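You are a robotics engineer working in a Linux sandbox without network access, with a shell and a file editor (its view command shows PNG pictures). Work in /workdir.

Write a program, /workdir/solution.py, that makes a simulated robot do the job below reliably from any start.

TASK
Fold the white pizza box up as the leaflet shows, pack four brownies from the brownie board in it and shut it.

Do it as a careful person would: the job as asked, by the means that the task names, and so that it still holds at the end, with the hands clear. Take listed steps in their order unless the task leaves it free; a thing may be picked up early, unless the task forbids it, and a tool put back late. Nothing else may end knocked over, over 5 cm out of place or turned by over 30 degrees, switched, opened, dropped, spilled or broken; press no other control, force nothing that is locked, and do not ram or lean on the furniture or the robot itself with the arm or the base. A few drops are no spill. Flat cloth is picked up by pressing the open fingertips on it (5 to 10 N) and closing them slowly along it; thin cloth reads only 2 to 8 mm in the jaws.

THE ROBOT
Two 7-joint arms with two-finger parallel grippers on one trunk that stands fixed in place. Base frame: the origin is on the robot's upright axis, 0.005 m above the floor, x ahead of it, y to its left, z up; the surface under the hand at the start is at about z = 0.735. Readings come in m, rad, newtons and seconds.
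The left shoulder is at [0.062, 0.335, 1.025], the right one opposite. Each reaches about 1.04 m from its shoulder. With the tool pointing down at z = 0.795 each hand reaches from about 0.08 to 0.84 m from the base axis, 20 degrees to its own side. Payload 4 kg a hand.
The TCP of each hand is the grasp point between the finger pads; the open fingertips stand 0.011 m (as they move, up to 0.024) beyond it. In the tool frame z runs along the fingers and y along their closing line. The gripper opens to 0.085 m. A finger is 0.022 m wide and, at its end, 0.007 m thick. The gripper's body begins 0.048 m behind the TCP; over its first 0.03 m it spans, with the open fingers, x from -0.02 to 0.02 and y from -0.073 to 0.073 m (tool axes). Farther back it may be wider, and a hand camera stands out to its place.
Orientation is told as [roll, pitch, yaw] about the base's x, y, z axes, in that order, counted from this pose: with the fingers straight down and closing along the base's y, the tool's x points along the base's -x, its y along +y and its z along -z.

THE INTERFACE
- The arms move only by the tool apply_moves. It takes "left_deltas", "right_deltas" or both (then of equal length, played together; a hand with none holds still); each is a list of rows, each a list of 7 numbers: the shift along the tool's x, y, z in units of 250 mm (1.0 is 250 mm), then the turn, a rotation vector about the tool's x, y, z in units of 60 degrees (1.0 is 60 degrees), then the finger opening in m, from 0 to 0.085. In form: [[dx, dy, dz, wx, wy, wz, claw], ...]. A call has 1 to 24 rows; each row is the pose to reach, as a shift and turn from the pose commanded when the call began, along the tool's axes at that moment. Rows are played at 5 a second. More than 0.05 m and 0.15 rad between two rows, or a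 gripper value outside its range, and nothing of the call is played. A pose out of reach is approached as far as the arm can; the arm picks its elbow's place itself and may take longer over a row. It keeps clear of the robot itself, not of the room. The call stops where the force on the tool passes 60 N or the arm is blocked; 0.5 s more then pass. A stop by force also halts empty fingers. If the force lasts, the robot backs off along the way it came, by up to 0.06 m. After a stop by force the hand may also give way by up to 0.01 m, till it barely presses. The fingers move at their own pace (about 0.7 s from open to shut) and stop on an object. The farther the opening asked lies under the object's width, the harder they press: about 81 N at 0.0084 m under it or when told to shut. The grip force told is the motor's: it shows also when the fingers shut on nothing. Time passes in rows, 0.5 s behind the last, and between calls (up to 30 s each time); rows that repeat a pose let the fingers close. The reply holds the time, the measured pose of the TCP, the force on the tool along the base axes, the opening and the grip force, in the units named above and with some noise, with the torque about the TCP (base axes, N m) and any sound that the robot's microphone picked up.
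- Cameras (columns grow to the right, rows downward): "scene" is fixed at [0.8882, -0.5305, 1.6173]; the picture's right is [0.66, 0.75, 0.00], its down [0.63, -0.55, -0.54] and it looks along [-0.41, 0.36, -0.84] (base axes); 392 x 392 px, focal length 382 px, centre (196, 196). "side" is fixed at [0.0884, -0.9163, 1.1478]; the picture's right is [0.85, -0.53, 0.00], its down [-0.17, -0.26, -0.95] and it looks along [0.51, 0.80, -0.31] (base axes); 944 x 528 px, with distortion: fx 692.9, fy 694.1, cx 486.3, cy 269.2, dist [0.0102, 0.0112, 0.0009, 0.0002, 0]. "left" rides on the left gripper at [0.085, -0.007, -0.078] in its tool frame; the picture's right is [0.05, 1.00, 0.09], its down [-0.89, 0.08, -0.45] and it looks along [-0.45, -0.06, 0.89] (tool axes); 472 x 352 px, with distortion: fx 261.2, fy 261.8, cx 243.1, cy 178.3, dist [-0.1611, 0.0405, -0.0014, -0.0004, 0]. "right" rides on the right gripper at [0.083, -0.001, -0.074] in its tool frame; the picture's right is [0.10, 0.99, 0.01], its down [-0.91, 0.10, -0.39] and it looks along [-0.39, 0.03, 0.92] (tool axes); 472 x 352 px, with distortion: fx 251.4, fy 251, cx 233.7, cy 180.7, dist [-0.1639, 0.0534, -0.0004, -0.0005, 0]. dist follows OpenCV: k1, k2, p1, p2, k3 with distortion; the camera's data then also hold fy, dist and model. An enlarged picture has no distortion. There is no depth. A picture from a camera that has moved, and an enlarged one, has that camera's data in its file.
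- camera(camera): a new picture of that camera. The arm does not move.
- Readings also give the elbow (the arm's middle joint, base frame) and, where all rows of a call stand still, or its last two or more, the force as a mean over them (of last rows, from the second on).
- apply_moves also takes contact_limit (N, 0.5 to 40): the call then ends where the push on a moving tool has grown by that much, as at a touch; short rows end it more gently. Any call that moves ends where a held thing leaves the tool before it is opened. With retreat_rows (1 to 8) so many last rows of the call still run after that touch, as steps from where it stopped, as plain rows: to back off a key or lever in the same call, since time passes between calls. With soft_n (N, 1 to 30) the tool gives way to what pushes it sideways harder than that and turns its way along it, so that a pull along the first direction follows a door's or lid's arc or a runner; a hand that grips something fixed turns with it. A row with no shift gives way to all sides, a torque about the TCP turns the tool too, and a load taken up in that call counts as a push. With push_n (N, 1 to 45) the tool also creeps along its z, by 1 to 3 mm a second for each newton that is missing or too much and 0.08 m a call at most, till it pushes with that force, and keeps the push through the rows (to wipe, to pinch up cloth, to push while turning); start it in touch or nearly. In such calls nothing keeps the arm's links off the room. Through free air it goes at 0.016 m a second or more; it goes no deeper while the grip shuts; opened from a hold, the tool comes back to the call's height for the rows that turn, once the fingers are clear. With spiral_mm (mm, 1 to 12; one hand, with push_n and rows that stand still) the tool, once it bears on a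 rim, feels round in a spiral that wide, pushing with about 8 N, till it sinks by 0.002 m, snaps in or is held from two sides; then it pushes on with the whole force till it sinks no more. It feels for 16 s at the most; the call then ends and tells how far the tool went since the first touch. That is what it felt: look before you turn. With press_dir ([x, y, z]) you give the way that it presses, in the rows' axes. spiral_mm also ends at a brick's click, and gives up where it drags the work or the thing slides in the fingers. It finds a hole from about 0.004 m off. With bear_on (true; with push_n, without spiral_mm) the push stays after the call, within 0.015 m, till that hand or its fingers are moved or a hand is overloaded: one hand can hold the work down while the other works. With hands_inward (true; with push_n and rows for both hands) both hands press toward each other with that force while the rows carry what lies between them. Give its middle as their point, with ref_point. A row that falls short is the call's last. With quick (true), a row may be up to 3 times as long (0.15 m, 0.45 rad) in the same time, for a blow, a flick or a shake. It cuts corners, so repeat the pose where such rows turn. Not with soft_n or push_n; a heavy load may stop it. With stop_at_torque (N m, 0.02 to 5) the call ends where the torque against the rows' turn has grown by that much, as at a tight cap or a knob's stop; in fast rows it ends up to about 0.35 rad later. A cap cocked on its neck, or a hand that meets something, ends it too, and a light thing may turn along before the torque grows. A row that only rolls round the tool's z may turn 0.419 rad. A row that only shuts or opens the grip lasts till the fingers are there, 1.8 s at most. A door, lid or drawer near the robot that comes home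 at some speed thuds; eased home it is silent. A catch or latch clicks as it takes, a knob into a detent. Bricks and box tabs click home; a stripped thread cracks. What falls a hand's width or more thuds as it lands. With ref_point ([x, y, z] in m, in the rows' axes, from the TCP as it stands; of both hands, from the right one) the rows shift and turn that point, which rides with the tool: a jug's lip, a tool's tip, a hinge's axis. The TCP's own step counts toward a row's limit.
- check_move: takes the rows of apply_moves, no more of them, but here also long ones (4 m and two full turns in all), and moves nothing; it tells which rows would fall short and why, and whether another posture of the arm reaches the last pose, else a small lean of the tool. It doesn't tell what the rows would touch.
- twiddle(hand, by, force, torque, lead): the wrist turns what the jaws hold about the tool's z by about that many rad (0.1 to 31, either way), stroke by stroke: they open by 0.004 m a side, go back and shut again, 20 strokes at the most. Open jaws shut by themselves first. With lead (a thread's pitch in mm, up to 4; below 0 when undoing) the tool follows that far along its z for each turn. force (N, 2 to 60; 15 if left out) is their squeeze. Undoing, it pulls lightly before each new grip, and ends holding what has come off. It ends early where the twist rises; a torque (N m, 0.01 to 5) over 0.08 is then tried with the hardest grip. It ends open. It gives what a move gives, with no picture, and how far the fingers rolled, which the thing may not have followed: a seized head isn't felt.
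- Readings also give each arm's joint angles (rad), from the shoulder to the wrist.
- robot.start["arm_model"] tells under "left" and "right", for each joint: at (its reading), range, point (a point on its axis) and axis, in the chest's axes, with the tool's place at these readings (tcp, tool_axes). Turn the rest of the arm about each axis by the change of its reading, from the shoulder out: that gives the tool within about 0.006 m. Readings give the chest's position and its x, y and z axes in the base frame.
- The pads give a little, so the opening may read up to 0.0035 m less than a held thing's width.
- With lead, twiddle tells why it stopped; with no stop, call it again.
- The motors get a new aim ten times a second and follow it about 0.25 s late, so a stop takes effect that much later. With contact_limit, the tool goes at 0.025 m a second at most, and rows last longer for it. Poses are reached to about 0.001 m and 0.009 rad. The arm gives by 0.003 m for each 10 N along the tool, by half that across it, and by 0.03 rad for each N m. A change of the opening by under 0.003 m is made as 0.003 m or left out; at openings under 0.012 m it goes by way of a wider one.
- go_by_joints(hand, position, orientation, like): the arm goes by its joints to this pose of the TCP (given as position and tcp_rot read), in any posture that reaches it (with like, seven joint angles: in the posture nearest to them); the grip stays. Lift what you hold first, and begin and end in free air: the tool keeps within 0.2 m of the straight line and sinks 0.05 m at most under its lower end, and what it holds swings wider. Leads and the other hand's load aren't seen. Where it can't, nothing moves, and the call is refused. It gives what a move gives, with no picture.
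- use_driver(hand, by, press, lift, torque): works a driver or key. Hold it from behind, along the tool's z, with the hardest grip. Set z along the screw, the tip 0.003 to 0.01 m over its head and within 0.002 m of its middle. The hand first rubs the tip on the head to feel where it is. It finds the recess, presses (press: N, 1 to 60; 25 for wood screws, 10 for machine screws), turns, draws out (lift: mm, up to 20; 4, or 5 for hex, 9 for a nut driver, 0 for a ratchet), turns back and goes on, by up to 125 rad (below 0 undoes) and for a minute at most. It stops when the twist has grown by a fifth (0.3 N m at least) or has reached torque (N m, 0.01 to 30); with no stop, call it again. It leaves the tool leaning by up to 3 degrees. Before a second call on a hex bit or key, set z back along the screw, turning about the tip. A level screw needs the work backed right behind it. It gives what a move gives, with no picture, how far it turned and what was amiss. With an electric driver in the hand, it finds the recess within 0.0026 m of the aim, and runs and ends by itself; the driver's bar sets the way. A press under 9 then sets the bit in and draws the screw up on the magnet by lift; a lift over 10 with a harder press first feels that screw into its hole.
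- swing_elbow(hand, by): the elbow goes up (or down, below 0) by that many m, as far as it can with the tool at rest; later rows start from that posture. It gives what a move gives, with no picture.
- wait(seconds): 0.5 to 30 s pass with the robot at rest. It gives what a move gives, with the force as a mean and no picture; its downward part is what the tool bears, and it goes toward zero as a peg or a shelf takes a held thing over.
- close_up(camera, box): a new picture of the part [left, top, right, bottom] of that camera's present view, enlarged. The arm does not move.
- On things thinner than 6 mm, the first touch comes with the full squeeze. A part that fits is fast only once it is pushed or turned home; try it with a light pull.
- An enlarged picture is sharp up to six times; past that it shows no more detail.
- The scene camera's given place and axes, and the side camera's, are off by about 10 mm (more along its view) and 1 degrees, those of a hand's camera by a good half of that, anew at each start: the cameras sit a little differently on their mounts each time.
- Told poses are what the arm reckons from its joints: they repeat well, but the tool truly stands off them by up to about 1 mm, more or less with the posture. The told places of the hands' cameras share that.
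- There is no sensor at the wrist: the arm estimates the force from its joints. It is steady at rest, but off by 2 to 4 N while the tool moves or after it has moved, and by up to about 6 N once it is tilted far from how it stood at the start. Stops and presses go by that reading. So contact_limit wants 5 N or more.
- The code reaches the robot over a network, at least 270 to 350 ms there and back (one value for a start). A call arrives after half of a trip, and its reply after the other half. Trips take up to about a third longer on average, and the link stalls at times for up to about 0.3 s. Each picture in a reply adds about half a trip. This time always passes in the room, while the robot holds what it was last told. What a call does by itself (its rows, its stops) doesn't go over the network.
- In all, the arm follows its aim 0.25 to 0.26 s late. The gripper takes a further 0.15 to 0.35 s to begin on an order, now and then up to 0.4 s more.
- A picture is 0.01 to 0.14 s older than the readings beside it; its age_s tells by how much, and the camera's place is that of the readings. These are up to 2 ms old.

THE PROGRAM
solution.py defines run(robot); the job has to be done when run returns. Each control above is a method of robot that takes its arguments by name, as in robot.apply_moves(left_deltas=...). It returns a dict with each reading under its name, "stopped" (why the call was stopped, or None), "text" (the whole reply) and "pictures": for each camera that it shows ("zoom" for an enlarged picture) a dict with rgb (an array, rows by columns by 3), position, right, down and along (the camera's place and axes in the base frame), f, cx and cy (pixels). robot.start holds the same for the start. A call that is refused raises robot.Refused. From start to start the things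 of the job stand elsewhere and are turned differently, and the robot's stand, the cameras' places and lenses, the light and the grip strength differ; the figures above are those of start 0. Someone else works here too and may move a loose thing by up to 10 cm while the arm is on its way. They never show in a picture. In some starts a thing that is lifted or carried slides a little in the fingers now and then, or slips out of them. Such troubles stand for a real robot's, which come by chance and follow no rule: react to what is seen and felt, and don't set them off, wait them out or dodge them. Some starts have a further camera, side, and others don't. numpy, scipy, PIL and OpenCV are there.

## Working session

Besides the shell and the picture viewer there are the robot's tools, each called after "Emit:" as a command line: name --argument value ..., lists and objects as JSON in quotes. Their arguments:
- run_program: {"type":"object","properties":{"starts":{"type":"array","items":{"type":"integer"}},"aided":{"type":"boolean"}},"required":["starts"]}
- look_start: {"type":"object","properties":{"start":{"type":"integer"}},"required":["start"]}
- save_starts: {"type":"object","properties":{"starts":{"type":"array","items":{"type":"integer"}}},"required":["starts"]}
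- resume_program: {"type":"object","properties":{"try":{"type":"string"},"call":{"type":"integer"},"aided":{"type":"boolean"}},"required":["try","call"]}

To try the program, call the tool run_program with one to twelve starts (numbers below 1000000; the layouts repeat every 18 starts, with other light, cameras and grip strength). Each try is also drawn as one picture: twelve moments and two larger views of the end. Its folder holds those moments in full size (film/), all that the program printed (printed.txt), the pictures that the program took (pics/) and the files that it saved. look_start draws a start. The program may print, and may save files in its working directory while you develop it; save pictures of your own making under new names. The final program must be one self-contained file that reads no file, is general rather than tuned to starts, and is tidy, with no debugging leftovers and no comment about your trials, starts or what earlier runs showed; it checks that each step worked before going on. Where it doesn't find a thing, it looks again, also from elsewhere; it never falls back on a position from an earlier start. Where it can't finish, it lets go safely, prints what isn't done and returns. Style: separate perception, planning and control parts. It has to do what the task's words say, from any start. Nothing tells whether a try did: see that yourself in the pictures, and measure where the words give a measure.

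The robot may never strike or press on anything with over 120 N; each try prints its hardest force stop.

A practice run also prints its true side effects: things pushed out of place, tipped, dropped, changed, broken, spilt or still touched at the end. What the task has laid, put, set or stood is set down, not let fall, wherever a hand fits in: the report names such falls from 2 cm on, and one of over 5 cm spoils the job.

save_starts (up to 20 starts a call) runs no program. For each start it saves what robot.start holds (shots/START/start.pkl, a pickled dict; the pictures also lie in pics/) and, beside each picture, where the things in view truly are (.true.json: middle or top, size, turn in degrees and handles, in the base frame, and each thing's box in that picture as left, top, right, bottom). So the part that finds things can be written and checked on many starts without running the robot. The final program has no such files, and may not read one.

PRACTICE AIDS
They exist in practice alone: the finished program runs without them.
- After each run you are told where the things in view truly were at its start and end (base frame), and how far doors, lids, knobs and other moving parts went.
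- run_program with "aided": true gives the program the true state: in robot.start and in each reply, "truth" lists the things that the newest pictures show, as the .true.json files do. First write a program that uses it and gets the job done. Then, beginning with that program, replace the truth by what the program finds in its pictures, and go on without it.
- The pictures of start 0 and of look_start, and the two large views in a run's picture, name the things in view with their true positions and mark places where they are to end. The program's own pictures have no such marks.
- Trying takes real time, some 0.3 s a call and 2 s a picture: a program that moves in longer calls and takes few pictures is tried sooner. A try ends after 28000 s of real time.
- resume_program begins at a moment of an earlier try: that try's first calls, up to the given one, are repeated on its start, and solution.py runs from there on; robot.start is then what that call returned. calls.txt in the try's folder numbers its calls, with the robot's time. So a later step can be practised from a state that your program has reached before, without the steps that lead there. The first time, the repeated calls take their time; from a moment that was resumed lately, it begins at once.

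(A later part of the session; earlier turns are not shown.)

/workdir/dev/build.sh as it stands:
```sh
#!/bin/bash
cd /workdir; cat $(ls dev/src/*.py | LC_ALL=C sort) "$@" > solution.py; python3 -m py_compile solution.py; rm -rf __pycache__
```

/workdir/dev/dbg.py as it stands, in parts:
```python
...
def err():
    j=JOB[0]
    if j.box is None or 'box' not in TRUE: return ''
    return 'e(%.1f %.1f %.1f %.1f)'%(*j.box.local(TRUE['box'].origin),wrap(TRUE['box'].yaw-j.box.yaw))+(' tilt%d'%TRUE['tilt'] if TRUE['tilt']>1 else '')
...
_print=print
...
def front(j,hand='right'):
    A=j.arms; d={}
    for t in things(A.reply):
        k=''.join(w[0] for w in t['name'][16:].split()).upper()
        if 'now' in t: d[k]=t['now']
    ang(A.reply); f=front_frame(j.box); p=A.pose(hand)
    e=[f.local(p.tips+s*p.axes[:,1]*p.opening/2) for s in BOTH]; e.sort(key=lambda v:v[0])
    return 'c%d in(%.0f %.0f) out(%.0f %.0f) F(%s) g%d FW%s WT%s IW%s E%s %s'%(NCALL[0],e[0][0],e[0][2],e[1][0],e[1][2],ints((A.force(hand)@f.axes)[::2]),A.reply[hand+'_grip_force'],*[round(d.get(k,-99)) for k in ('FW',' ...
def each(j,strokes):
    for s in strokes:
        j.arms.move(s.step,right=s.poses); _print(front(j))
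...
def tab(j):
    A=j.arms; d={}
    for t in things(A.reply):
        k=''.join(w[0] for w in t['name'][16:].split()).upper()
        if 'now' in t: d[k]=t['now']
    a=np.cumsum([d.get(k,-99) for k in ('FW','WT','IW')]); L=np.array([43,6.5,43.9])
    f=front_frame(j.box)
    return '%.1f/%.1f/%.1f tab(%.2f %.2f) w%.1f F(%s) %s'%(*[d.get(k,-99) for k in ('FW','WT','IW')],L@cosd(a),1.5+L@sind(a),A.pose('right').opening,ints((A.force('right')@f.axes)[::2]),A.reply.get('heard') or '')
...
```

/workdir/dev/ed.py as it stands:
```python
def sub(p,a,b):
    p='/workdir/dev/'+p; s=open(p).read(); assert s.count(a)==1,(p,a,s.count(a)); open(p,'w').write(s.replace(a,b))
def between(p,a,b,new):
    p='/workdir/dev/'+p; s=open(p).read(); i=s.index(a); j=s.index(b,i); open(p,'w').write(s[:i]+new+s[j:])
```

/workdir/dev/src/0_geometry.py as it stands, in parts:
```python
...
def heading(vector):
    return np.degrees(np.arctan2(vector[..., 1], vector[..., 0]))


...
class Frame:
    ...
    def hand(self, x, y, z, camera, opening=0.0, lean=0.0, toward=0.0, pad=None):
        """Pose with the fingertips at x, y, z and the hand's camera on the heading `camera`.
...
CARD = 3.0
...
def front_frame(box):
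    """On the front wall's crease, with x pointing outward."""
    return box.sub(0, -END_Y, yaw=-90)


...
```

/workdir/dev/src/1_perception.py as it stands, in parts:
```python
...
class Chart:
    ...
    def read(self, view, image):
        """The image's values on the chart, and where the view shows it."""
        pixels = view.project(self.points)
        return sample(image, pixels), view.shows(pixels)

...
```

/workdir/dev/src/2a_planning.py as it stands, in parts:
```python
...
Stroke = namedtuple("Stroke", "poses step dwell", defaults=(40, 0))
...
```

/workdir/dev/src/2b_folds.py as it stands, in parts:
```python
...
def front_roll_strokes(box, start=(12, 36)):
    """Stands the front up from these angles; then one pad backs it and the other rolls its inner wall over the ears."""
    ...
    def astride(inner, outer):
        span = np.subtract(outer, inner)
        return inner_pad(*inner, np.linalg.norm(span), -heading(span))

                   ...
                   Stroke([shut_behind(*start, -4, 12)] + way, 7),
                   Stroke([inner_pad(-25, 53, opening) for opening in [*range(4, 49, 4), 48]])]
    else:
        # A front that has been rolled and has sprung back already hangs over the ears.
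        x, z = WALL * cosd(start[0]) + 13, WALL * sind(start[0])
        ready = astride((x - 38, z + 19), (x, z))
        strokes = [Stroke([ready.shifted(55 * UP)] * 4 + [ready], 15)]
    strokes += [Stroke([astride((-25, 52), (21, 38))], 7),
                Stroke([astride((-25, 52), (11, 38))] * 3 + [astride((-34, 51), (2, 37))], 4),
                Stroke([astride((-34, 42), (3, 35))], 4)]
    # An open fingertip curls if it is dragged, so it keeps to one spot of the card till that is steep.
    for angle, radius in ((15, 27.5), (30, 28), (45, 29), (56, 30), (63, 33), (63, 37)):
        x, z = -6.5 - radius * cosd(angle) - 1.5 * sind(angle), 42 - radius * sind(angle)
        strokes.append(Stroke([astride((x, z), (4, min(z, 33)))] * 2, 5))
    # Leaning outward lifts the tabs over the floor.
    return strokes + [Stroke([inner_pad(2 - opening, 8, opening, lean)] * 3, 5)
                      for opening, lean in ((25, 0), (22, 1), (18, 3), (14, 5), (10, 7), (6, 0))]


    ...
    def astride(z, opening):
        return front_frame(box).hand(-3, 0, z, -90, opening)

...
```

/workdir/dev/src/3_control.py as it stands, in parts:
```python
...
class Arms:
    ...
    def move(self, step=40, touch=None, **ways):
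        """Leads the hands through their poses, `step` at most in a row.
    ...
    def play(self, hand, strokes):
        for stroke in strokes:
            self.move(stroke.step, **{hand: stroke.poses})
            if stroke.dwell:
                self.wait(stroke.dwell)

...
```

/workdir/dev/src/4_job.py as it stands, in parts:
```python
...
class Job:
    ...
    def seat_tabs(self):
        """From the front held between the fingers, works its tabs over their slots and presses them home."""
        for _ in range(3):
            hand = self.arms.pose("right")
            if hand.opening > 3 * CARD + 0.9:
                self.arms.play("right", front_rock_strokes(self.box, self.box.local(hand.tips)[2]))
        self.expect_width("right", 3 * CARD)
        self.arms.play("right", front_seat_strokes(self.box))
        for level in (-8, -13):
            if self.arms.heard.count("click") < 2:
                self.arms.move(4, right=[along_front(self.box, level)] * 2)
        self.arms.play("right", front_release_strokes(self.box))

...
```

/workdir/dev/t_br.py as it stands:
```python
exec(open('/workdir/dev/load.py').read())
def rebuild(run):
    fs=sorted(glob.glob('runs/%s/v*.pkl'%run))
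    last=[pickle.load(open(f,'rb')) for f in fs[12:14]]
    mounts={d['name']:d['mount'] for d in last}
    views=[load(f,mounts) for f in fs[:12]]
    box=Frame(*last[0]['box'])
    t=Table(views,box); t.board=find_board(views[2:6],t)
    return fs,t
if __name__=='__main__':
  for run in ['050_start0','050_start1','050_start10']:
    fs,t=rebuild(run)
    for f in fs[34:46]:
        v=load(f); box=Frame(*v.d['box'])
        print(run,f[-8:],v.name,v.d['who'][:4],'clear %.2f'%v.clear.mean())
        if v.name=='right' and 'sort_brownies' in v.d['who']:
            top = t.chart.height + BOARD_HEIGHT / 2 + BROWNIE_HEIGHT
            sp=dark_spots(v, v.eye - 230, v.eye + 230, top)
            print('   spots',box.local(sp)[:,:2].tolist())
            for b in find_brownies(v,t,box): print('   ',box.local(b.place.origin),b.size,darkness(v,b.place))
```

Emit:
resume_program --try "152_start98" --call 148 --aided true

```text
start 98: the program ran to its end; ended at 400 s after 31 calls; force stops 0; side effects: treat box is still touched; picture: runs/160_start98/film.png
truly, at the start (base frame, m): white pizza box middle [0.531, 0.191, 0.741], turned -100.0 degrees; brownie middle [0.425, -0.118, 0.764], turned -172.0 degrees; white pizza box inside top [0.533, 0.191, 0.742], turned -100.0 degrees; brownie middle [0.493, -0.177, 0.764], turned -79.0 degrees; brownie middle [0.35, -0.161, 0.764], turned -179.0 degrees; brownie middle [0.416, -0.237, 0.764], turned -153.0 degrees; white pizza box right side middle [0.512, 0.084, 0.741], turned to 0.0 degrees (shut 90.0, open 0.0); white pizza box front wall middle [0.434, 0.208, 0.741], turned to -0.0 degrees (shut 90.0, open 0.0); white pizza box back wall middle [0.628, 0.174, 0.741], turned to -0.0 degrees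 (shut 90.0, open 0.0); white pizza box wall top middle [0.41, 0.212, 0.741], turned to -0.0 degrees (shut 90.0, open 0.0); white pizza box right front ear middle [0.414, 0.102, 0.741], turned to -0.0 degrees (shut 90.0, open 0.0); white pizza box right back ear middle [0.609, 0.068, 0.741], turned to 0.0 degrees (shut 90.0, open 0.0); white pizza box left side middle [0.55, 0.298, 0.741], turned to 0.0 degrees (shut 90.0, open 0.0); white pizza box inner wall middle [0.386, 0.216, 0.741], turned to 0.0 degrees (shut 90.0, open 0.0); white pizza box left front ear middle [0.451, 0.315, 0.741], turned to -0.0 degrees (shut 90.0, open 0.0); white pizza box left back ear middle [0.646, 0.28, 0.741], turned to 0.0 degrees (shut 90.0, open 0.0)
truly, at the end (base frame, m): white pizza box middle [0.515, 0.177, 0.741], turned -94.0 degrees; brownie middle [0.425, -0.118, 0.764], turned -172.0 degrees; white pizza box inside top [0.516, 0.177, 0.742], turned -94.0 degrees; brownie middle [0.493, -0.177, 0.764], turned -79.0 degrees; brownie middle [0.35, -0.161, 0.764], turned -179.0 degrees; brownie middle [0.416, -0.237, 0.764], turned -153.0 degrees; white pizza box back wall middle [0.613, 0.17, 0.741], turned to 0.0 degrees (shut 90.0, open 0.0); white pizza box wall top middle [0.441, 0.183, 0.784], turned to 92.5 degrees (shut 90.0, open 0.0); white pizza box left back ear middle [0.591, 0.234, 0.763], turned to 92.2 degrees (shut 90.0, open 0.0); white pizza box right back ear middle [0.582, 0.11, 0.763], turned to 92.6 degrees (shut 90.0, open 0.0); white pizza box inner wall middle [0.445, 0.182, 0.762], turned to 86.6 degrees (shut 90.0, open 0.0); white pizza box front wall middle [0.438, 0.183, 0.763], turned to 89.3 degrees (shut 90.0, open 0.0); white pizza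 box right front ear middle [0.437, 0.123, 0.763], turned to 89.5 degrees (shut 90.0, open 0.0); white pizza box left front ear middle [0.446, 0.242, 0.763], turned to 89.5 degrees (shut 90.0, open 0.0); white pizza box left side middle [0.521, 0.264, 0.763], turned to 89.4 degrees (shut 90.0, open 0.0); white pizza box right side middle [0.508, 0.091, 0.763], turned to 89.4 degrees (shut 90.0, open 0.0)
truly, parts that move: white pizza box right side turns from 90 (shut) to 0 (open) degrees: 0 at the start, 0 to 91.3 on the way, 89.4 at the end; white pizza box front wall turns from 90 (shut) to 0 (open) degrees: -0 at the start, -0 to 91.9 on the way, 89.3 at the end; white pizza box back wall turns from 90 (shut) to 0 (open) degrees: -0 at the start, -0.7 to 0.9 on the way, 0 at the end; white pizza box wall top turns from 90 (shut) to 0 (open) degrees: -0 at the start, -0 to 98.9 on the way, 92.5 at the end; white pizza box right front ear turns from 90 (shut) to 0 (open) degrees: -0 at the start, -0 to 108.1 on the way, 89.5 at the end; white pizza box right back ear turns from 90 (shut) to 0 (open) degrees: 0 at the start, 0 to 92.8 on the way, 92.6 at the end; white pizza box left side turns from 90 (shut) to 0 (open) degrees: 0 at the start, 0 to 91.1 on the way, 89.4 at the end; white pizza box inner wall turns from 90 (shut) to 0 (open) degrees: 0 at the start, -0.1 to 107 on the way, 86.6 at the end
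c2 in(76 36) out(76 36) F(2,1) g68 FW13 WT50 IW4 E7
c3 in(53 51) out(53 51) F(3,-1) g69 FW28 WT57 IW5 E7
c4 in(29 62) out(29 62) F(3,0) g68 FW41 WT66 IW7 E7
c5 in(3 64) out(3 64) F(3,1) g68 FW61 WT67 IW7 E8
c6 in(-20 58) out(-20 58) F(2,4) g68 FW82 WT68 IW8 E10
c7 in(-26 56) out(-26 56) F(2,4) g69 FW88 WT68 IW8 E10
c8 in(-27 55) out(21 55) F(-2,4) g1 FW90 WT66 IW8 E10
c9 in(-25 54) out(21 40) F(0,5) g0 FW90 WT67 IW8 E10
c10 in(-34 54) out(3 40) F(2,6) g0 FW92 WT63 IW9 E10
c11 in(-35 48) out(1 41) F(2,9) g2 FW91 WT71 IW14 E10
c12 in(-35 41) out(2 39) F(0,9) g3 FW91 WT84 IW13 E10
c14 in(-34 32) out(1 32) F(-2,7) g3 FW91 WT99 IW18 E
c16 in(-29 23) out(4 23) F(-3,2) g2 FW91 WT98 IW35 E92
89.8/75.2/105.2 tab(-5.98 2.28) w9.1 F(-1,0)  e(-0.0 -3.0 0.5 0.3)
89.4/78.6/100.3 tab(-7.21 1.97) w14.1 F(1,0)  e(0.3 -7.0 0.5 0.3)
89.7/82.7/98.0 tab(-5.91 1.46) w9.7 F(4,5) click, click e(-1.1 -2.1 0.5 0.3)
89.6/82.7/97.9 tab(-5.99 1.47) w9.7 F(8,38)  e(-2.2 -1.2 0.5 0.3)
89.3/92.5/86.6 tab(-7.20 0.41) w14.1 F(-2,38)  e(-2.2 -1.2 0.5 0.3)
89.3/92.5/86.6 tab(-7.20 0.41) w22.0 F(2,0)  e(-0.9 -5.1 0.5 0.3)
89.3/92.5/86.6 tab(-7.20 0.41) w22.0 F(-1,0)  e(-0.9 -5.1 0.5 0.3)
```

```bash
cd /workdir; cat > /tmp/e.py <<'E'
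exec(open('dev/ed.py').read())
sub('dbg.py',"""g%d FW%s WT%s IW%s E%s %s'%(""","""g%d FW%s WT%s IW%s E%s/%s S%s/%s'%(""")
sub('dbg.py',"""for k in ('FW','WT','IW','RFE')],err())""","""for k in ('FW','WT','IW','LFE','RFE','LS','RS')])""")
E
python3 /tmp/e.py; cat > /tmp/c.txt <<'E'

def ast(inner,outer):
    span=np.subtract(outer,inner)
    return front_frame(j.box).hand(inner[0],0,inner[1],-90,np.linalg.norm(span),-heading(span),0,pad=180)
S=front_roll_strokes(j.box,(13.5,30) if j.box.origin[0]>500 else (16.5,22.5))
A.play("right",S[:5]); _print(front(j))
for i,o in (((-34,49),(3,37)),((-29,49),(8,37)),((-29,45),(8,35)),((-29,41),(8,35)),((-29,35),(8,33)),((-28,28),(8,28)),((-26,21.5),(6,21.5))):
    A.move(4,right=[ast(i,o)]*2); _print(front(j))
each(j,S[9:12])
A.play("right",S[12:]); _print(tab(j),err())
E
python3 dev/resume.py 152_104:40:149,152_98:40:148,152_97:40:149 "$(cat /tmp/c.txt)"
```

```text
[('152_104:40:149', 348.5), ('152_98:40:148', 341.9), ('152_97:40:149', 332.4)]
```

Emit:
resume_program --try "152_start104" --call 149 --aided true

```text
start 104: the program ran to its end; ended at 390 s after 22 calls; force stops 0; side effects: treat box is still touched; treat box front is still touched; treat box inner is still touched; picture: runs/161_start104/film.png
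truly, at the start (base frame, m): white pizza box middle [0.524, 0.273, 0.749], turned -51.0 degrees; brownie middle [0.468, -0.218, 0.772], turned -157.0 degrees; white pizza box inside top [0.525, 0.274, 0.75], turned -51.0 degrees; brownie middle [0.396, -0.164, 0.772], turned -39.0 degrees; brownie middle [0.526, -0.166, 0.772], turned 129.0 degrees; brownie middle [0.459, -0.117, 0.772], turned -142.0 degrees; brownie board middle [0.474, -0.17, 0.753], turned 139.0 degrees; white pizza box front wall middle [0.447, 0.211, 0.749], turned to -0.0 degrees (shut 90.0, open 0.0); white pizza box wall top middle [0.428, 0.195, 0.749], turned to -0.0 degrees (shut 90.0, open 0.0); white pizza box inner wall middle [0.409, 0.18, 0.749], turned to 0.0 degrees (shut 90.0, open 0.0); white pizza box right front ear middle [0.514, 0.126, 0.749], turned to -0.0 degrees (shut 90.0, open 0.0); white pizza box right side middle [0.592, 0.189, 0.749], turned to 0.0 degrees (shut 90.0, open 0.0); box leaflet middle [0.751, -0.288, 0.88], turned -101.0 degrees; white pizza box left front ear middle [0.378, 0.293, 0.749], turned to -0.0 degrees (shut 90.0, open 0.0); white pizza box left side middle [0.456, 0.357, 0.749], turned to 0.0 degrees (shut 90.0, open 0.0); white pizza box back wall middle [0.6, 0.334, 0.749], turned to -0.0 degrees (shut 90.0, open 0.0)
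truly, at the end (base frame, m): white pizza box middle [0.46, 0.21, 0.749], turned -95.0 degrees; brownie middle [0.468, -0.218, 0.772], turned -157.0 degrees; white pizza box inside top [0.461, 0.21, 0.75], turned -95.0 degrees; brownie middle [0.396, -0.164, 0.772], turned -39.0 degrees; brownie middle [0.526, -0.166, 0.772], turned 129.0 degrees; brownie middle [0.459, -0.117, 0.772], turned -142.0 degrees; white pizza box inner wall middle [0.39, 0.216, 0.773], turned to 112.3 degrees (shut 90.0, open 0.0); white pizza box front wall middle [0.383, 0.217, 0.77], turned to 90.1 degrees (shut 90.0, open 0.0); white pizza box wall top middle [0.387, 0.216, 0.793], turned to 67.7 degrees (shut 90.0, open 0.0); white pizza box back wall middle [0.558, 0.203, 0.749], turned to 0.0 degrees (shut 90.0, open 0.0); white pizza box right front ear middle [0.382, 0.156, 0.771], turned to 89.6 degrees (shut 90.0, open 0.0); white pizza box left back ear middle [0.536, 0.267, 0.771], turned to 92.8 degrees (shut 90.0, open 0.0); white pizza box left front ear middle [0.391, 0.276, 0.771], turned to 89.6 degrees (shut 90.0, open 0.0); white pizza box right back ear middle [0.526, 0.142, 0.771], turned to 92.9 degrees (shut 90.0, open 0.0); white pizza box left side middle [0.467, 0.297, 0.77], turned to 88.0 degrees (shut 90.0, open 0.0); white pizza box right side middle [0.453, 0.124, 0.77], turned to 88.0 degrees (shut 90.0, open 0.0)
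truly, parts that move: white pizza box front wall turns from 90 (shut) to 0 (open) degrees: -0 at the start, -0 to 91.9 on the way, 90.1 at the end; white pizza box wall top turns from 90 (shut) to 0 (open) degrees: -0 at the start, -0 to 67.7 on the way, 67.7 at the end; white pizza box inner wall turns from 90 (shut) to 0 (open) degrees: 0 at the start, -0.1 to 112.3 on the way, 112.3 at the end; white pizza box right front ear turns from 90 (shut) to 0 (open) degrees: -0 at the start, -0 to 108.2 on the way, 89.6 at the end; white pizza box right side turns from 90 (shut) to 0 (open) degrees: 0 at the start, 0 to 88 on the way, 88 at the end; white pizza box left front ear turns from 90 (shut) to 0 (open) degrees: -0 at the start, -0 to 108 on the way, 89.6 at the end; white pizza box left side turns from 90 (shut) to 0 (open) degrees: 0 at the start, 0 to 88 on the way, 88 at the end; white pizza box back wall turns from 90 (shut) to 0 (open) degrees: -0 at the start, -0 to -0 on the way, 0 at the end
c5 in(-34 54) out(3 40) F(1,4) g0 FW92 WT64 IW9 E104/104 S83/83
c6 in(-35 53) out(3 40) F(0,6) g1 FW92 WT65 IW11 E104/104 S83/83
c7 in(-30 52) out(7 40) F(-1,5) g1 FW92 WT65 IW11 E104/104 S83/83
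c8 in(-31 51) out(7 40) F(1,9) g1 FW92 WT66 IW14 E104/104 S84/84
c9 in(-32 47) out(5 41) F(-1,10) g2 FW91 WT66 IW21 E103/104 S84/84
c10 in(-35 45) out(3 42) F(-2,12) g4 FW91 WT66 IW25 E103/104 S85/85
c11 in(-33 38) out(4 37) F(0,13) g5 FW91 WT53 IW57 E100/100 S86/86
c13 in(-27 23) out(6 23) F(-3,4) g1 FW87 WT67 IW70 E89/89 S86/86
c14 in(-24 20) out(5 20) F(-2,4) g2 FW87 WT67 IW78 E89/89 S86/86
c15 in(-22 15) out(4 15) F(-3,5) g2 FW88 WT68 IW84 E90/90 S87/87
c16 in(-25 9) out(5 9) F(-2,3) g1 FW88 WT67 IW84 E89/89 S87/87
90.1/67.7/112.3 tab(-6.02 3.06) w9.2 F(-5,0)  e(-0.8 -0.1 0.5 -0.7)
```

```bash
cd /workdir; cat > /tmp/c.txt <<'E'

def ast(inner,outer):
    span=np.subtract(outer,inner)
    return front_frame(j.box).hand(inner[0],0,inner[1],-90,np.linalg.norm(span),-heading(span),0,pad=180)
S=front_roll_strokes(j.box,(13.5,30) if j.box.origin[0]>500 else (16.5,22.5))
A.play("right",S[:5]); _print(front(j))
for i,o in (((-32,61),(1,37)),((-29,67),(1,37)),((-32,60),(2,37)),((-34,51),(2,37))):
    A.move(4,right=[ast(i,o)]*2); _print(front(j))
each(j,S[5:12])
A.play("right",S[12:]); _print(tab(j),err())
E
python3 dev/resume.py 152_104:40:149,152_98:40:148,152_97:40:149 "$(cat /tmp/c.txt)"
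```

```text
[('152_104:40:149', 348.5), ('152_98:40:148', 341.9), ('152_97:40:149', 332.4)]
```

Emit:
resume_program --try "152_start104" --call 149 --aided true

```text
start 104: the program ran to its end; ended at 393 s after 23 calls; force stops 0; side effects: treat box is still touched; treat box front is still touched; treat box inner is still touched; picture: runs/162_start104/film.png
truly, at the start (base frame, m): white pizza box middle [0.524, 0.273, 0.749], turned -51.0 degrees; brownie middle [0.468, -0.218, 0.772], turned -157.0 degrees; white pizza box inside top [0.525, 0.274, 0.75], turned -51.0 degrees; brownie middle [0.396, -0.164, 0.772], turned -39.0 degrees; brownie middle [0.526, -0.166, 0.772], turned 129.0 degrees; brownie middle [0.459, -0.117, 0.772], turned -142.0 degrees; brownie board middle [0.474, -0.17, 0.753], turned 139.0 degrees; white pizza box front wall middle [0.447, 0.211, 0.749], turned to -0.0 degrees (shut 90.0, open 0.0); white pizza box wall top middle [0.428, 0.195, 0.749], turned to -0.0 degrees (shut 90.0, open 0.0); white pizza box inner wall middle [0.409, 0.18, 0.749], turned to 0.0 degrees (shut 90.0, open 0.0); white pizza box right front ear middle [0.514, 0.126, 0.749], turned to -0.0 degrees (shut 90.0, open 0.0); white pizza box right side middle [0.592, 0.189, 0.749], turned to 0.0 degrees (shut 90.0, open 0.0); box leaflet middle [0.751, -0.288, 0.88], turned -101.0 degrees; white pizza box left front ear middle [0.378, 0.293, 0.749], turned to -0.0 degrees (shut 90.0, open 0.0); white pizza box left side middle [0.456, 0.357, 0.749], turned to 0.0 degrees (shut 90.0, open 0.0); white pizza box back wall middle [0.6, 0.334, 0.749], turned to -0.0 degrees (shut 90.0, open 0.0)
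truly, at the end (base frame, m): white pizza box middle [0.46, 0.211, 0.749], turned -95.0 degrees; brownie middle [0.468, -0.218, 0.772], turned -157.0 degrees; white pizza box inside top [0.461, 0.21, 0.75], turned -95.0 degrees; brownie middle [0.396, -0.164, 0.772], turned -39.0 degrees; brownie middle [0.526, -0.166, 0.772], turned 129.0 degrees; brownie middle [0.459, -0.117, 0.772], turned -142.0 degrees; white pizza box inner wall middle [0.39, 0.216, 0.773], turned to 113.4 degrees (shut 90.0, open 0.0); white pizza box front wall middle [0.383, 0.217, 0.77], turned to 90.2 degrees (shut 90.0, open 0.0); white pizza box wall top middle [0.387, 0.217, 0.793], turned to 66.5 degrees (shut 90.0, open 0.0); white pizza box back wall middle [0.558, 0.203, 0.749], turned to 0.0 degrees (shut 90.0, open 0.0); white pizza box right front ear middle [0.382, 0.157, 0.771], turned to 89.7 degrees (shut 90.0, open 0.0); white pizza box left back ear middle [0.537, 0.267, 0.771], turned to 92.8 degrees (shut 90.0, open 0.0); white pizza box left front ear middle [0.392, 0.277, 0.771], turned to 89.7 degrees (shut 90.0, open 0.0); white pizza box right back ear middle [0.526, 0.142, 0.771], turned to 92.9 degrees (shut 90.0, open 0.0); white pizza box left side middle [0.467, 0.298, 0.77], turned to 87.9 degrees (shut 90.0, open 0.0); white pizza box right side middle [0.453, 0.124, 0.77], turned to 87.9 degrees (shut 90.0, open 0.0)
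truly, parts that move: white pizza box front wall turns from 90 (shut) to 0 (open) degrees: -0 at the start, -0 to 91.9 on the way, 90.2 at the end; white pizza box wall top turns from 90 (shut) to 0 (open) degrees: -0 at the start, -0 to 67.3 on the way, 66.5 at the end; white pizza box inner wall turns from 90 (shut) to 0 (open) degrees: 0 at the start, -0.1 to 113.4 on the way, 113.4 at the end; white pizza box right front ear turns from 90 (shut) to 0 (open) degrees: -0 at the start, -0 to 108.2 on the way, 89.7 at the end; white pizza box right side turns from 90 (shut) to 0 (open) degrees: 0 at the start, 0 to 87.9 on the way, 87.9 at the end; white pizza box left front ear turns from 90 (shut) to 0 (open) degrees: -0 at the start, -0 to 108 on the way, 89.7 at the end; white pizza box left side turns from 90 (shut) to 0 (open) degrees: 0 at the start, 0 to 87.9 on the way, 87.9 at the end; white pizza box back wall turns from 90 (shut) to 0 (open) degrees: -0 at the start, -0 to -0 on the way, 0 at the end
c5 in(-34 54) out(3 40) F(1,4) g0 FW92 WT64 IW9 E104/104 S83/83
c6 in(-30 61) out(2 37) F(0,1) g1 FW91 WT57 IW6 E98/98 S83/83
c7 in(-29 68) out(2 37) F(-1,1) g1 FW91 WT49 IW4 E96/96 S83/83
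c8 in(-32 61) out(1 38) F(1,2) g1 FW91 WT56 IW10 E97/97 S84/84
c9 in(-35 53) out(2 39) F(1,3) g0 FW91 WT64 IW14 E98/98 S84/84
c10 in(-36 47) out(3 40) F(1,7) g0 FW91 WT67 IW21 E99/99 S85/85
c11 in(-34 39) out(3 37) F(0,6) g1 FW91 WT62 IW43 E97/97 S85/85
c12 in(-32 31) out(3 31) F(-1,5) g1 FW91 WT65 IW54 E95/95 S86/86
c13 in(-28 25) out(3 25) F(0,5) g2 FW91 WT66 IW68 E94/94 S86/86
c14 in(-25 21) out(3 20) F(-2,5) g3 FW91 WT67 IW75 E93/93 S87/87
c16 in(-24 12) out(5 12) F(-1,1) g2 FW88 WT63 IW89 E89/89 S87/87
c17 in(-24 10) out(3 10) F(0,2) g2 FW89 WT64 IW89 E91/91 S87/87
90.2/66.5/113.4 tab(-6.04 3.17) w9.2 F(-2,0)  e(-1.8 -0.2 0.5 -0.7)
```

```bash
cd /workdir; cat > /tmp/e.py <<'E'
exec(open('dev/ed.py').read())
sub('src/2b_folds.py','''                Stroke([astride((-34, 42), (3, 35))], 4)]''','''                # Easing off frees the ears, which the inner wall has dragged inward and would jam on.
                Stroke([astride((-32, 61), (1, 37))] + [astride((-29, 67), (1, 37))] * 2, 4),
                Stroke([astride((-32, 60), (2, 37)), astride((-34, 51), (2, 37))], 4),
                Stroke([astride((-34, 42), (3, 35))], 4)]''')
sub('src/4_job.py','if hand.opening > 3 * CARD + 0.9:','if 3 * CARD + 0.9 < hand.opening < 8 * CARD:')
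E
python3 /tmp/e.py; cat > /tmp/c.txt <<'E'

S=front_roll_strokes(j.box,(13.5,30) if j.box.origin[0]>500 else (16.5,24))
A.play("right",S[:5]); _print(front(j))
each(j,S[5:14])
A.play("right",S[14:]); _print(tab(j),err())
j.seat_tabs(); _print(tab(j),err(),A.heard)
E
python3 dev/resume.py 152_104:40:149,152_98:40:148,152_97:40:149,142_87:40:150 "$(cat /tmp/c.txt)"
```

```text
[('152_104:40:149', 348.5), ('152_98:40:148', 341.9), ('152_97:40:149', 332.4), ('142_87:40:150', 338.0)]
```

Emit:
resume_program --try "152_start104" --call 149 --aided true

```text
start 104: the program ran to its end; ended at 402 s after 27 calls; force stops 1, the hardest at 61 N; side effects: treat box is still touched; treat box front is still touched; treat box roll is still touched; treat box inner is still touched; picture: runs/163_start104/film.png
truly, at the start (base frame, m): white pizza box middle [0.524, 0.273, 0.749], turned -51.0 degrees; brownie middle [0.468, -0.218, 0.772], turned -157.0 degrees; white pizza box inside top [0.525, 0.274, 0.75], turned -51.0 degrees; brownie middle [0.396, -0.164, 0.772], turned -39.0 degrees; brownie middle [0.526, -0.166, 0.772], turned 129.0 degrees; brownie middle [0.459, -0.117, 0.772], turned -142.0 degrees; brownie board middle [0.474, -0.17, 0.753], turned 139.0 degrees; white pizza box front wall middle [0.447, 0.211, 0.749], turned to -0.0 degrees (shut 90.0, open 0.0); white pizza box wall top middle [0.428, 0.195, 0.749], turned to -0.0 degrees (shut 90.0, open 0.0); white pizza box inner wall middle [0.409, 0.18, 0.749], turned to 0.0 degrees (shut 90.0, open 0.0); white pizza box right front ear middle [0.514, 0.126, 0.749], turned to -0.0 degrees (shut 90.0, open 0.0); white pizza box right side middle [0.592, 0.189,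 0.749], turned to 0.0 degrees (shut 90.0, open 0.0); box leaflet middle [0.751, -0.288, 0.88], turned -101.0 degrees; white pizza box left front ear middle [0.378, 0.293, 0.749], turned to -0.0 degrees (shut 90.0, open 0.0); white pizza box left side middle [0.456, 0.357, 0.749], turned to 0.0 degrees (shut 90.0, open 0.0); white pizza box back wall middle [0.6, 0.334, 0.749], turned to -0.0 degrees (shut 90.0, open 0.0)
truly, at the end (base frame, m): white pizza box middle [0.453, 0.214, 0.749], turned -96.0 degrees; brownie middle [0.468, -0.218, 0.772], turned -157.0 degrees; white pizza box inside top [0.455, 0.214, 0.75], turned -96.0 degrees; brownie middle [0.396, -0.164, 0.772], turned -39.0 degrees; brownie middle [0.526, -0.166, 0.772], turned 129.0 degrees; brownie middle [0.459, -0.117, 0.772], turned -142.0 degrees; white pizza box inner wall middle [0.386, 0.221, 0.774], turned to 107.4 degrees (shut 90.0, open 0.0); white pizza box wall top middle [0.379, 0.222, 0.793], turned to 63.6 degrees (shut 90.0, open 0.0); white pizza box front wall middle [0.376, 0.222, 0.77], turned to 89.3 degrees (shut 90.0, open 0.0); white pizza box back wall middle [0.551, 0.204, 0.749], turned to 0.0 degrees (shut 90.0, open 0.0); white pizza box right front ear middle [0.374, 0.162, 0.771], turned to 89.5 degrees (shut 90.0, open 0.0); white pizza box left back ear middle [0.531, 0.269, 0.771], turned to 92.7 degrees (shut 90.0, open 0.0); white pizza box left front ear middle [0.386, 0.281, 0.771], turned to 89.5 degrees (shut 90.0, open 0.0); white pizza box right back ear middle [0.518, 0.144, 0.771], turned to 92.7 degrees (shut 90.0, open 0.0); white pizza box left side middle [0.462, 0.301, 0.77], turned to 87.9 degrees (shut 90.0, open 0.0); white pizza box right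 side middle [0.444, 0.127, 0.77], turned to 87.8 degrees (shut 90.0, open 0.0)
truly, parts that move: white pizza box front wall turns from 90 (shut) to 0 (open) degrees: -0 at the start, -0 to 92 on the way, 89.3 at the end; white pizza box wall top turns from 90 (shut) to 0 (open) degrees: -0 at the start, -0 to 69.4 on the way, 63.6 at the end; white pizza box inner wall turns from 90 (shut) to 0 (open) degrees: 0 at the start, -0.1 to 120.3 on the way, 107.4 at the end; white pizza box right front ear turns from 90 (shut) to 0 (open) degrees: -0 at the start, -0 to 108.2 on the way, 89.5 at the end; white pizza box right side turns from 90 (shut) to 0 (open) degrees: 0 at the start, 0 to 88.1 on the way, 87.8 at the end; white pizza box left front ear turns from 90 (shut) to 0 (open) degrees: -0 at the start, -0 to 108 on the way, 89.5 at the end; white pizza box left side turns from 90 (shut) to 0 (open) degrees: 0 at the start, 0 to 88.1 on the way, 87.9 at the end; white pizza box back wall turns from 90 (shut) to 0 (open) degrees: -0 at the start, -0 to -0 on the way, 0 at the end
c5 in(-34 54) out(3 40) F(1,4) g0 FW92 WT64 IW9 E105/105 S83/82
c6 in(-28 68) out(1 38) F(-2,-1) g0 FW91 WT48 IW4 E96/96 S83/82
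c7 in(-34 54) out(3 39) F(3,4) g0 FW91 WT62 IW15 E99/99 S84/84
c8 in(-34 47) out(2 40) F(2,7) g1 FW91 WT63 IW27 E99/99 S84/84
c9 in(-35 40) out(3 38) F(0,8) g1 FW91 WT57 IW46 E97/97 S84/84
c10 in(-32 33) out(2 33) F(-1,8) g1 FW91 WT59 IW59 E95/95 S85/85
c11 in(-28 26) out(3 26) F(0,6) g2 FW91 WT60 IW72 E94/94 S86/86
c12 in(-25 20) out(3 20) F(-2,4) g3 FW89 WT63 IW81 E92/92 S86/86
c13 in(-24 16) out(3 16) F(-2,6) g2 FW89 WT64 IW85 E91/91 S86/86
c14 in(-24 11) out(3 11) F(-2,5) g2 FW89 WT65 IW87 E91/91 S87/87
90.5/61.7/117.8 tab(-6.13 3.63) w9.2 F(-1,0)  e(-1.8 -0.2 0.5 -0.7)
FAILED an arm was stopped: stopped in row 3 (right hand): the force on the tool passed its limit at 61 N (the readings are from after the stop); the commanded pose is now the measured one
```

Emit:
resume_program --try "142_start87" --call 150 --aided true

```text
start 87: the program ran to its end; ended at 395 s after 27 calls; force stops 0; side effects: treat box is still touched; picture: runs/164_start87/film.png
truly, at the start (base frame, m): white pizza box middle [0.482, 0.128, 0.741], turned 10.0 degrees; brownie middle [0.586, -0.201, 0.765], turned 129.0 degrees; white pizza box inside top [0.482, 0.129, 0.742], turned 10.0 degrees; brownie middle [0.455, -0.223, 0.765], turned -31.0 degrees; brownie middle [0.483, -0.138, 0.765], turned -109.0 degrees; brownie middle [0.545, -0.27, 0.765], turned -23.0 degrees; brownie board middle [0.515, -0.214, 0.745], turned -113.0 degrees; white pizza box left side middle [0.375, 0.11, 0.741], turned to 0.0 degrees (shut 90.0, open 0.0); white pizza box front wall middle [0.498, 0.031, 0.741], turned to -0.0 degrees (shut 90.0, open 0.0); white pizza box back wall middle [0.466, 0.225, 0.741], turned to -0.0 degrees (shut 90.0, open 0.0);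 white pizza box left front ear middle [0.392, 0.011, 0.741], turned to -0.0 degrees (shut 90.0, open 0.0); white pizza box wall top middle [0.502, 0.006, 0.741], turned to -0.0 degrees (shut 90.0, open 0.0); white pizza box left back ear middle [0.359, 0.206, 0.741], turned to 0.0 degrees (shut 90.0, open 0.0); white pizza box inner wall middle [0.507, -0.018, 0.741], turned to 0.0 degrees (shut 90.0, open 0.0); white pizza box right side middle [0.589, 0.146, 0.741], turned to 0.0 degrees (shut 90.0, open 0.0); white pizza box right front ear middle [0.605, 0.047, 0.741], turned to -0.0 degrees (shut 90.0, open 0.0)
truly, at the end (base frame, m): white pizza box middle [0.526, 0.155, 0.741], turned -96.0 degrees; brownie middle [0.586, -0.201, 0.765], turned 129.0 degrees; white pizza box inside top [0.528, 0.155, 0.742], turned -96.0 degrees; brownie middle [0.455, -0.223, 0.765], turned -31.0 degrees; brownie middle [0.483, -0.138, 0.765], turned -109.0 degrees; brownie middle [0.545, -0.27, 0.765], turned -23.0 degrees; white pizza box back wall middle [0.624, 0.145, 0.741], turned to 0.0 degrees (shut 90.0, open 0.0); white pizza box wall top middle [0.453, 0.162, 0.784], turned to 88.0 degrees (shut 90.0, open 0.0); white pizza box left back ear middle [0.604, 0.21, 0.763], turned to 92.3 degrees (shut 90.0, open 0.0); white pizza box right back ear middle [0.591, 0.085, 0.763], turned to 92.5 degrees (shut 90.0, open 0.0); white pizza box inner wall middle [0.457, 0.162, 0.763], turned to 91.0 degrees (shut 90.0, open 0.0); white pizza box front wall middle [0.45, 0.163, 0.763], turned to 89.3 degrees (shut 90.0, open 0.0); white pizza box right front ear middle [0.447, 0.103, 0.763], turned to 89.5 degrees (shut 90.0, open 0.0); white pizza box left front ear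 middle [0.459, 0.222, 0.763], turned to 89.5 degrees (shut 90.0, open 0.0); white pizza box left side middle [0.535, 0.241, 0.763], turned to 89.1 degrees (shut 90.0, open 0.0); white pizza box right side middle [0.517, 0.068, 0.763], turned to 89.1 degrees (shut 90.0, open 0.0)
truly, parts that move: white pizza box left side turns from 90 (shut) to 0 (open) degrees: 0 at the start, 0 to 140.8 on the way, 89.1 at the end; white pizza box front wall turns from 90 (shut) to 0 (open) degrees: -0 at the start, -0 to 93.2 on the way, 89.3 at the end; white pizza box back wall turns from 90 (shut) to 0 (open) degrees: -0 at the start, -0.2 to 0.8 on the way, 0 at the end; white pizza box left front ear turns from 90 (shut) to 0 (open) degrees: -0 at the start, -13.6 to 142.8 on the way, 89.5 at the end; white pizza box wall top turns from 90 (shut) to 0 (open) degrees: -0 at the start, -0 to 88.3 on the way, 88 at the end; white pizza box left back ear turns from 90 (shut) to 0 (open) degrees: 0 at the start, -13.5 to 171.4 on the way, 92.3 at the end; white pizza box inner wall turns from 90 (shut) to 0 (open) degrees: 0 at the start, 0 to 113.3 on the way, 91 at the end; white pizza box right side turns from 90 (shut) to 0 (open) degrees: 0 at the start, 0 to 140.3 on the way, 89.1 at the end
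c5 in(-36 54) out(2 39) F(2,4) g0 FW92 WT64 IW8 E108/108 S82/82
c6 in(-30 67) out(1 36) F(2,0) g0 FW91 WT49 IW4 E97/98 S82/82
c7 in(-35 55) out(1 41) F(2,5) g0 FW91 WT62 IW14 E100/100 S83/83
c8 in(-37 47) out(3 39) F(0,5) g0 FW91 WT59 IW33 E99/99 S84/84
c10 in(-38 38) out(2 36) F(0,8) g2 FW91 WT61 IW46 E96/96 S85/85
c11 in(-35 31) out(2 31) F(0,7) g1 FW91 WT65 IW58 E95/95 S86/86
c12 in(-32 26) out(3 26) F(1,8) g2 FW91 WT67 IW68 E94/94 S87/87
c13 in(-28 22) out(3 22) F(0,7) g2 FW91 WT70 IW76 E93/93 S87/87
c14 in(-25 16) out(2 15) F(0,8) g2 FW90 WT73 IW76 E92/92 S88/88
c15 in(-25 6) out(3 6) F(0,2) g4 FW88 WT74 IW80 E89/89 S88/88
90.0/69.5/110.5 tab(-6.09 2.88) w9.1 F(-3,1)  e(2.1 -1.7 1.6 -0.3)
89.3/88.0/91.0 tab(-7.27 0.92) w22.1 F(0,0)  e(-1.7 -5.0 0.6 -1.3) click, click
```

```bash
cd /workdir; cat > /tmp/e.py <<'E'
exec(open('dev/ed.py').read())
sub('src/2b_folds.py','''[astride((-34, 51), (2, 37))], 4),
                # Easing off frees the ears, which the inner wall has dragged inward and would jam on.
                Stroke([astride((-32, 61), (1, 37))] + [astride((-29, 67), (1, 37))] * 2, 4),
                Stroke([astride((-32, 60), (2, 37)), astride((-34, 51), (2, 37))], 4),
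                Stroke([astride((-34, 42), (3, 35))], 4)]''','''[astride((-34, 51), (2, 37))], 4)]
    if start[0] > 35:
        # A front that has stood before may have jammed on ears that it dragged inward; easing off frees them.
        strokes += [Stroke([astride((-32, 61), (1, 37))] + [astride((-29, 67), (1, 37))] * 2, 4),
                    Stroke([astride((-32, 60), (2, 37)), astride((-34, 51), (2, 37))], 4)]
    strokes.append(Stroke([astride((-34, 42), (3, 35))], 4))''')
E
python3 /tmp/e.py; python3 dev/resume.py 152_104:37:141 'j.attempt(j.lock_front)'
```

```text
[('152_104:37:141', 335.2)]
```

Emit:
resume_program --try "152_start104" --call 141 --aided true

```text
start 104: the program ran to its end; ended at 336 s after 0 calls; force stops 0; side effects: none; picture: runs/165_start104/film.png
truly, at the start (base frame, m): white pizza box middle [0.524, 0.273, 0.749], turned -51.0 degrees; brownie middle [0.468, -0.218, 0.772], turned -157.0 degrees; white pizza box inside top [0.525, 0.274, 0.75], turned -51.0 degrees; brownie middle [0.396, -0.164, 0.772], turned -39.0 degrees; brownie middle [0.526, -0.166, 0.772], turned 129.0 degrees; brownie middle [0.459, -0.117, 0.772], turned -142.0 degrees; brownie board middle [0.474, -0.17, 0.753], turned 139.0 degrees; white pizza box front wall middle [0.447, 0.211, 0.749], turned to -0.0 degrees (shut 90.0, open 0.0); white pizza box wall top middle [0.428, 0.195, 0.749], turned to -0.0 degrees (shut 90.0, open 0.0); white pizza box inner wall middle [0.409, 0.18, 0.749], turned to 0.0 degrees (shut 90.0, open 0.0); white pizza box right front ear middle [0.514, 0.126, 0.749], turned to -0.0 degrees (shut 90.0, open 0.0); white pizza box right side middle [0.592, 0.189, 0.749], turned to 0.0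 degrees (shut 90.0, open 0.0); box leaflet middle [0.751, -0.288, 0.88], turned -101.0 degrees; white pizza box left front ear middle [0.378, 0.293, 0.749], turned to -0.0 degrees (shut 90.0, open 0.0); white pizza box left side middle [0.456, 0.357, 0.749], turned to 0.0 degrees (shut 90.0, open 0.0); white pizza box back wall middle [0.6, 0.334, 0.749], turned to -0.0 degrees (shut 90.0, open 0.0)
truly, at the end (base frame, m): white pizza box middle [0.46, 0.211, 0.749], turned -95.0 degrees; brownie middle [0.468, -0.218, 0.772], turned -157.0 degrees; white pizza box inside top [0.461, 0.211, 0.75], turned -95.0 degrees; brownie middle [0.396, -0.164, 0.772], turned -39.0 degrees; brownie middle [0.526, -0.166, 0.772], turned 129.0 degrees; brownie middle [0.459, -0.117, 0.772], turned -142.0 degrees; white pizza box inner wall middle [0.322, 0.222, 0.777], turned to -0.1 degrees (shut 90.0, open 0.0); white pizza box wall top middle [0.339, 0.221, 0.76], turned to 34.6 degrees (shut 90.0, open 0.0); white pizza box front wall middle [0.362, 0.219, 0.753], turned to 11.3 degrees (shut 90.0, open 0.0); white pizza box right front ear middle [0.375, 0.154, 0.774], turned to 76.4 degrees (shut 90.0, open 0.0); white pizza box left front ear middle [0.386, 0.28, 0.774], turned to 76.3 degrees (shut 90.0, open 0.0); white pizza box right side middle [0.452, 0.122, 0.77], turned to 82.1 degrees (shut 90.0, open 0.0); white pizza box left side middle [0.467, 0.3, 0.77], turned to 82.5 degrees (shut 90.0, open 0.0); white pizza box left back ear middle [0.537, 0.27, 0.773], turned to 92.8 degrees (shut 90.0, open 0.0); white pizza box right back ear middle [0.526, 0.14, 0.773], turned to 92.9 degrees (shut 90.0, open 0.0); white pizza box back wall middle [0.558, 0.203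, 0.749], turned to 0.0 degrees (shut 90.0, open 0.0)
truly, parts that move: white pizza box front wall turns from 90 (shut) to 0 (open) degrees: -0 at the start, -0 to 33.7 on the way, 11.3 at the end; white pizza box wall top turns from 90 (shut) to 0 (open) degrees: -0 at the start, -0 to 72.6 on the way, 34.6 at the end; white pizza box inner wall turns from 90 (shut) to 0 (open) degrees: 0 at the start, -0.1 to 12.5 on the way, -0.1 at the end; white pizza box right front ear turns from 90 (shut) to 0 (open) degrees: -0 at the start, -10.9 to 143.6 on the way, 76.4 at the end; white pizza box right side turns from 90 (shut) to 0 (open) degrees: 0 at the start, 0 to 139.5 on the way, 82.1 at the end; white pizza box left front ear turns from 90 (shut) to 0 (open) degrees: -0 at the start, -12.5 to 143.7 on the way, 76.3 at the end; white pizza box left side turns from 90 (shut) to 0 (open) degrees: 0 at the start, 0 to 140.3 on the way, 82.5 at the end; white pizza box back wall turns from 90 (shut) to 0 (open) degrees: -0 at the start, -0.1 to -0 on the way, 0 at the end
FAILED need at least one array to concatenate
```

```bash
cd /workdir; cut -c1-170 runs/165_start104/log.txt
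```

```text
152_104:37:141
c0 t335 v0 slide_to_station 460,209,747,-94 e(-1.8 -0.2 0.5 -0.7) FW=11 LBE=92 LFE=76 LS=82 RBE=92 RFE=76 RS=82 WT=34
c0 t335 v0 front_stands [-9] e(-1.8 -0.2 0.5 -0.7) 
PRINT c0 FAILED need at least one array to concatenate
~~~~~~~~^^
  File "solution.py", line 1918, in g
    try: return f(s,*a,**k)
                ~^^^^^^^^^^
  File "solution.py", line 1679, in front_stands
    return share_seen(self.views, FRONT_RIM, self.box, 5) > 0.75
           ~~~~~~~~~~^^^^^^^^^^^^^^^^^^^^^^^^^^^^^^^^^^^^
  File "solution.py", line 1940, in g
    def g(*a,**k): r=f(*a,**k); LAST[name].append(r); return r
                     ~^^^^^^^^
  File "solution.py", line 421, in share_seen
    found = np.concatenate([sight_edges(view, shape, place, leeway).found for view in views])
ValueError: need at least one array to concatenate

END FW=11 LBE=92 LFE=76 LS=82 RBE=92 RFE=76 RS=82 WT=34
```

```bash
cd /workdir; python3 dev/resume.py 152_104:37:141 'j.locate(); j.attempt(j.lock_front)'
```

```text
[('152_104:37:141', 335.2)]
```

Emit:
resume_program --try "152_start104" --call 141 --aided true

```text
start 104: the program ran to its end; ended at 348 s after 12 calls; force stops 0; side effects: none; picture: runs/166_start104/film.png
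truly, at the start (base frame, m): white pizza box middle [0.524, 0.273, 0.749], turned -51.0 degrees; brownie middle [0.468, -0.218, 0.772], turned -157.0 degrees; white pizza box inside top [0.525, 0.274, 0.75], turned -51.0 degrees; brownie middle [0.396, -0.164, 0.772], turned -39.0 degrees; brownie middle [0.526, -0.166, 0.772], turned 129.0 degrees; brownie middle [0.459, -0.117, 0.772], turned -142.0 degrees; brownie board middle [0.474, -0.17, 0.753], turned 139.0 degrees; white pizza box front wall middle [0.447, 0.211, 0.749], turned to -0.0 degrees (shut 90.0, open 0.0); white pizza box wall top middle [0.428, 0.195, 0.749], turned to -0.0 degrees (shut 90.0, open 0.0); white pizza box inner wall middle [0.409, 0.18, 0.749], turned to 0.0 degrees (shut 90.0, open 0.0); white pizza box right front ear middle [0.514, 0.126, 0.749], turned to -0.0 degrees (shut 90.0, open 0.0); white pizza box right side middle [0.592, 0.189, 0.749], turned to 0.0 degrees (shut 90.0, open 0.0); box leaflet middle [0.751, -0.288, 0.88], turned -101.0 degrees; white pizza box left front ear middle [0.378, 0.293, 0.749], turned to -0.0 degrees (shut 90.0, open 0.0); white pizza box left side middle [0.456, 0.357, 0.749], turned to 0.0 degrees (shut 90.0, open 0.0); white pizza box back wall middle [0.6, 0.334, 0.749], turned to -0.0 degrees (shut 90.0, open 0.0)
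truly, at the end (base frame, m): white pizza box middle [0.46, 0.211, 0.749], turned -95.0 degrees; brownie middle [0.468, -0.218, 0.772], turned -157.0 degrees; white pizza box inside top [0.461, 0.211, 0.75], turned -95.0 degrees; brownie middle [0.396, -0.164, 0.772], turned -39.0 degrees; brownie middle [0.526, -0.166, 0.772], turned 129.0 degrees; brownie middle [0.459, -0.117, 0.772], turned -142.0 degrees; white pizza box right back ear middle [0.526, 0.14, 0.773], turned to 92.9 degrees (shut 90.0, open 0.0); white pizza box left back ear middle [0.537, 0.27, 0.773], turned to 92.8 degrees (shut 90.0, open 0.0); white pizza box left side middle [0.467, 0.3, 0.77], turned to 82.5 degrees (shut 90.0, open 0.0); white pizza box right side middle [0.452, 0.122, 0.77], turned to 82.1 degrees (shut 90.0, open 0.0); white pizza box left front ear middle [0.386, 0.28, 0.774], turned to 76.3 degrees (shut 90.0, open 0.0); white pizza box right lid wing middle [0.645, 0.097, 0.749], turned to 0.1 degrees (shut 90.0, open 0.0); white pizza box back wall middle [0.558, 0.203, 0.749], turned to 0.0 degrees (shut 90.0, open 0.0); white pizza box left lid wing middle [0.661, 0.293, 0.749], turned to 0.0 degrees (shut 90.0, open 0.0); white pizza box right front ear middle [0.375, 0.154, 0.774], turned to 76.4 degrees (shut 90.0, open 0.0); white pizza box lid middle [0.65, 0.195, 0.749], turned to -0.0 degrees (shut 90.0, open 0.0)
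truly, parts that move: white pizza box front wall turns from 90 (shut) to 0 (open) degrees: -0 at the start, -0 to 11.3 on the way, 11.3 at the end; white pizza box wall top turns from 90 (shut) to 0 (open) degrees: -0 at the start, -0 to 34.6 on the way, 34.6 at the end; white pizza box inner wall turns from 90 (shut) to 0 (open) degrees: 0 at the start, -0.1 to 0 on the way, -0.1 at the end; white pizza box right front ear turns from 90 (shut) to 0 (open) degrees: -0 at the start, -0 to 76.4 on the way, 76.4 at the end; white pizza box right side turns from 90 (shut) to 0 (open) degrees: 0 at the start, 0 to 82.1 on the way, 82.1 at the end; white pizza box left front ear turns from 90 (shut) to 0 (open) degrees: -0 at the start, -0 to 76.3 on the way, 76.3 at the end; white pizza box left side turns from 90 (shut) to 0 (open) degrees: 0 at the start, 0 to 82.5 on the way, 82.5 at the end; white pizza box back wall turns from 90 (shut) to 0 (open) degrees: -0 at the start, -0 to -0 on the way, 0 at the end
FAILED the box isn't found again
```

```bash
cd /workdir; cut -c1-170 runs/166_start104/log.txt
```

```text
152_104:37:141
c12 t346 v8 locate 0.47 e(0.7 -1.6 0.5 -0.1) LBE=92 LFE=76 LS=82 RBE=92 RFE=76 RS=82
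PRINT c12 FAILED the box isn't found again
Traceback (most recent call last):
  File "solution.py", line 2010, in run
    try: globals()['code%d'%ST['code']](j,j.arms)
         ~~~~~~~~~~~~~~~~~~~~~~~~~~~~~~^^^^^^^^^^
  File "solution.py", line 2005, in code0
    j.locate(); j.attempt(j.lock_front)
    ~~~~~~~~^^
  File "solution.py", line 1918, in g
    try: return f(s,*a,**k)
                ~^^^^^^^^^^
  File "solution.py", line 1525, in locate
    raise Failure("the box isn't found again")
<run_path>.Failure: the box isn't found again

END LBE=92 LFE=76 LS=82 RBE=92 RFE=76 RS=82
```

```bash
cd /workdir; python3 dev/resume.py 152_104:36:141 'j.locate(); j.attempt(j.lock_front)'
```

```text
[('152_104:36:141', 335.2)]
```

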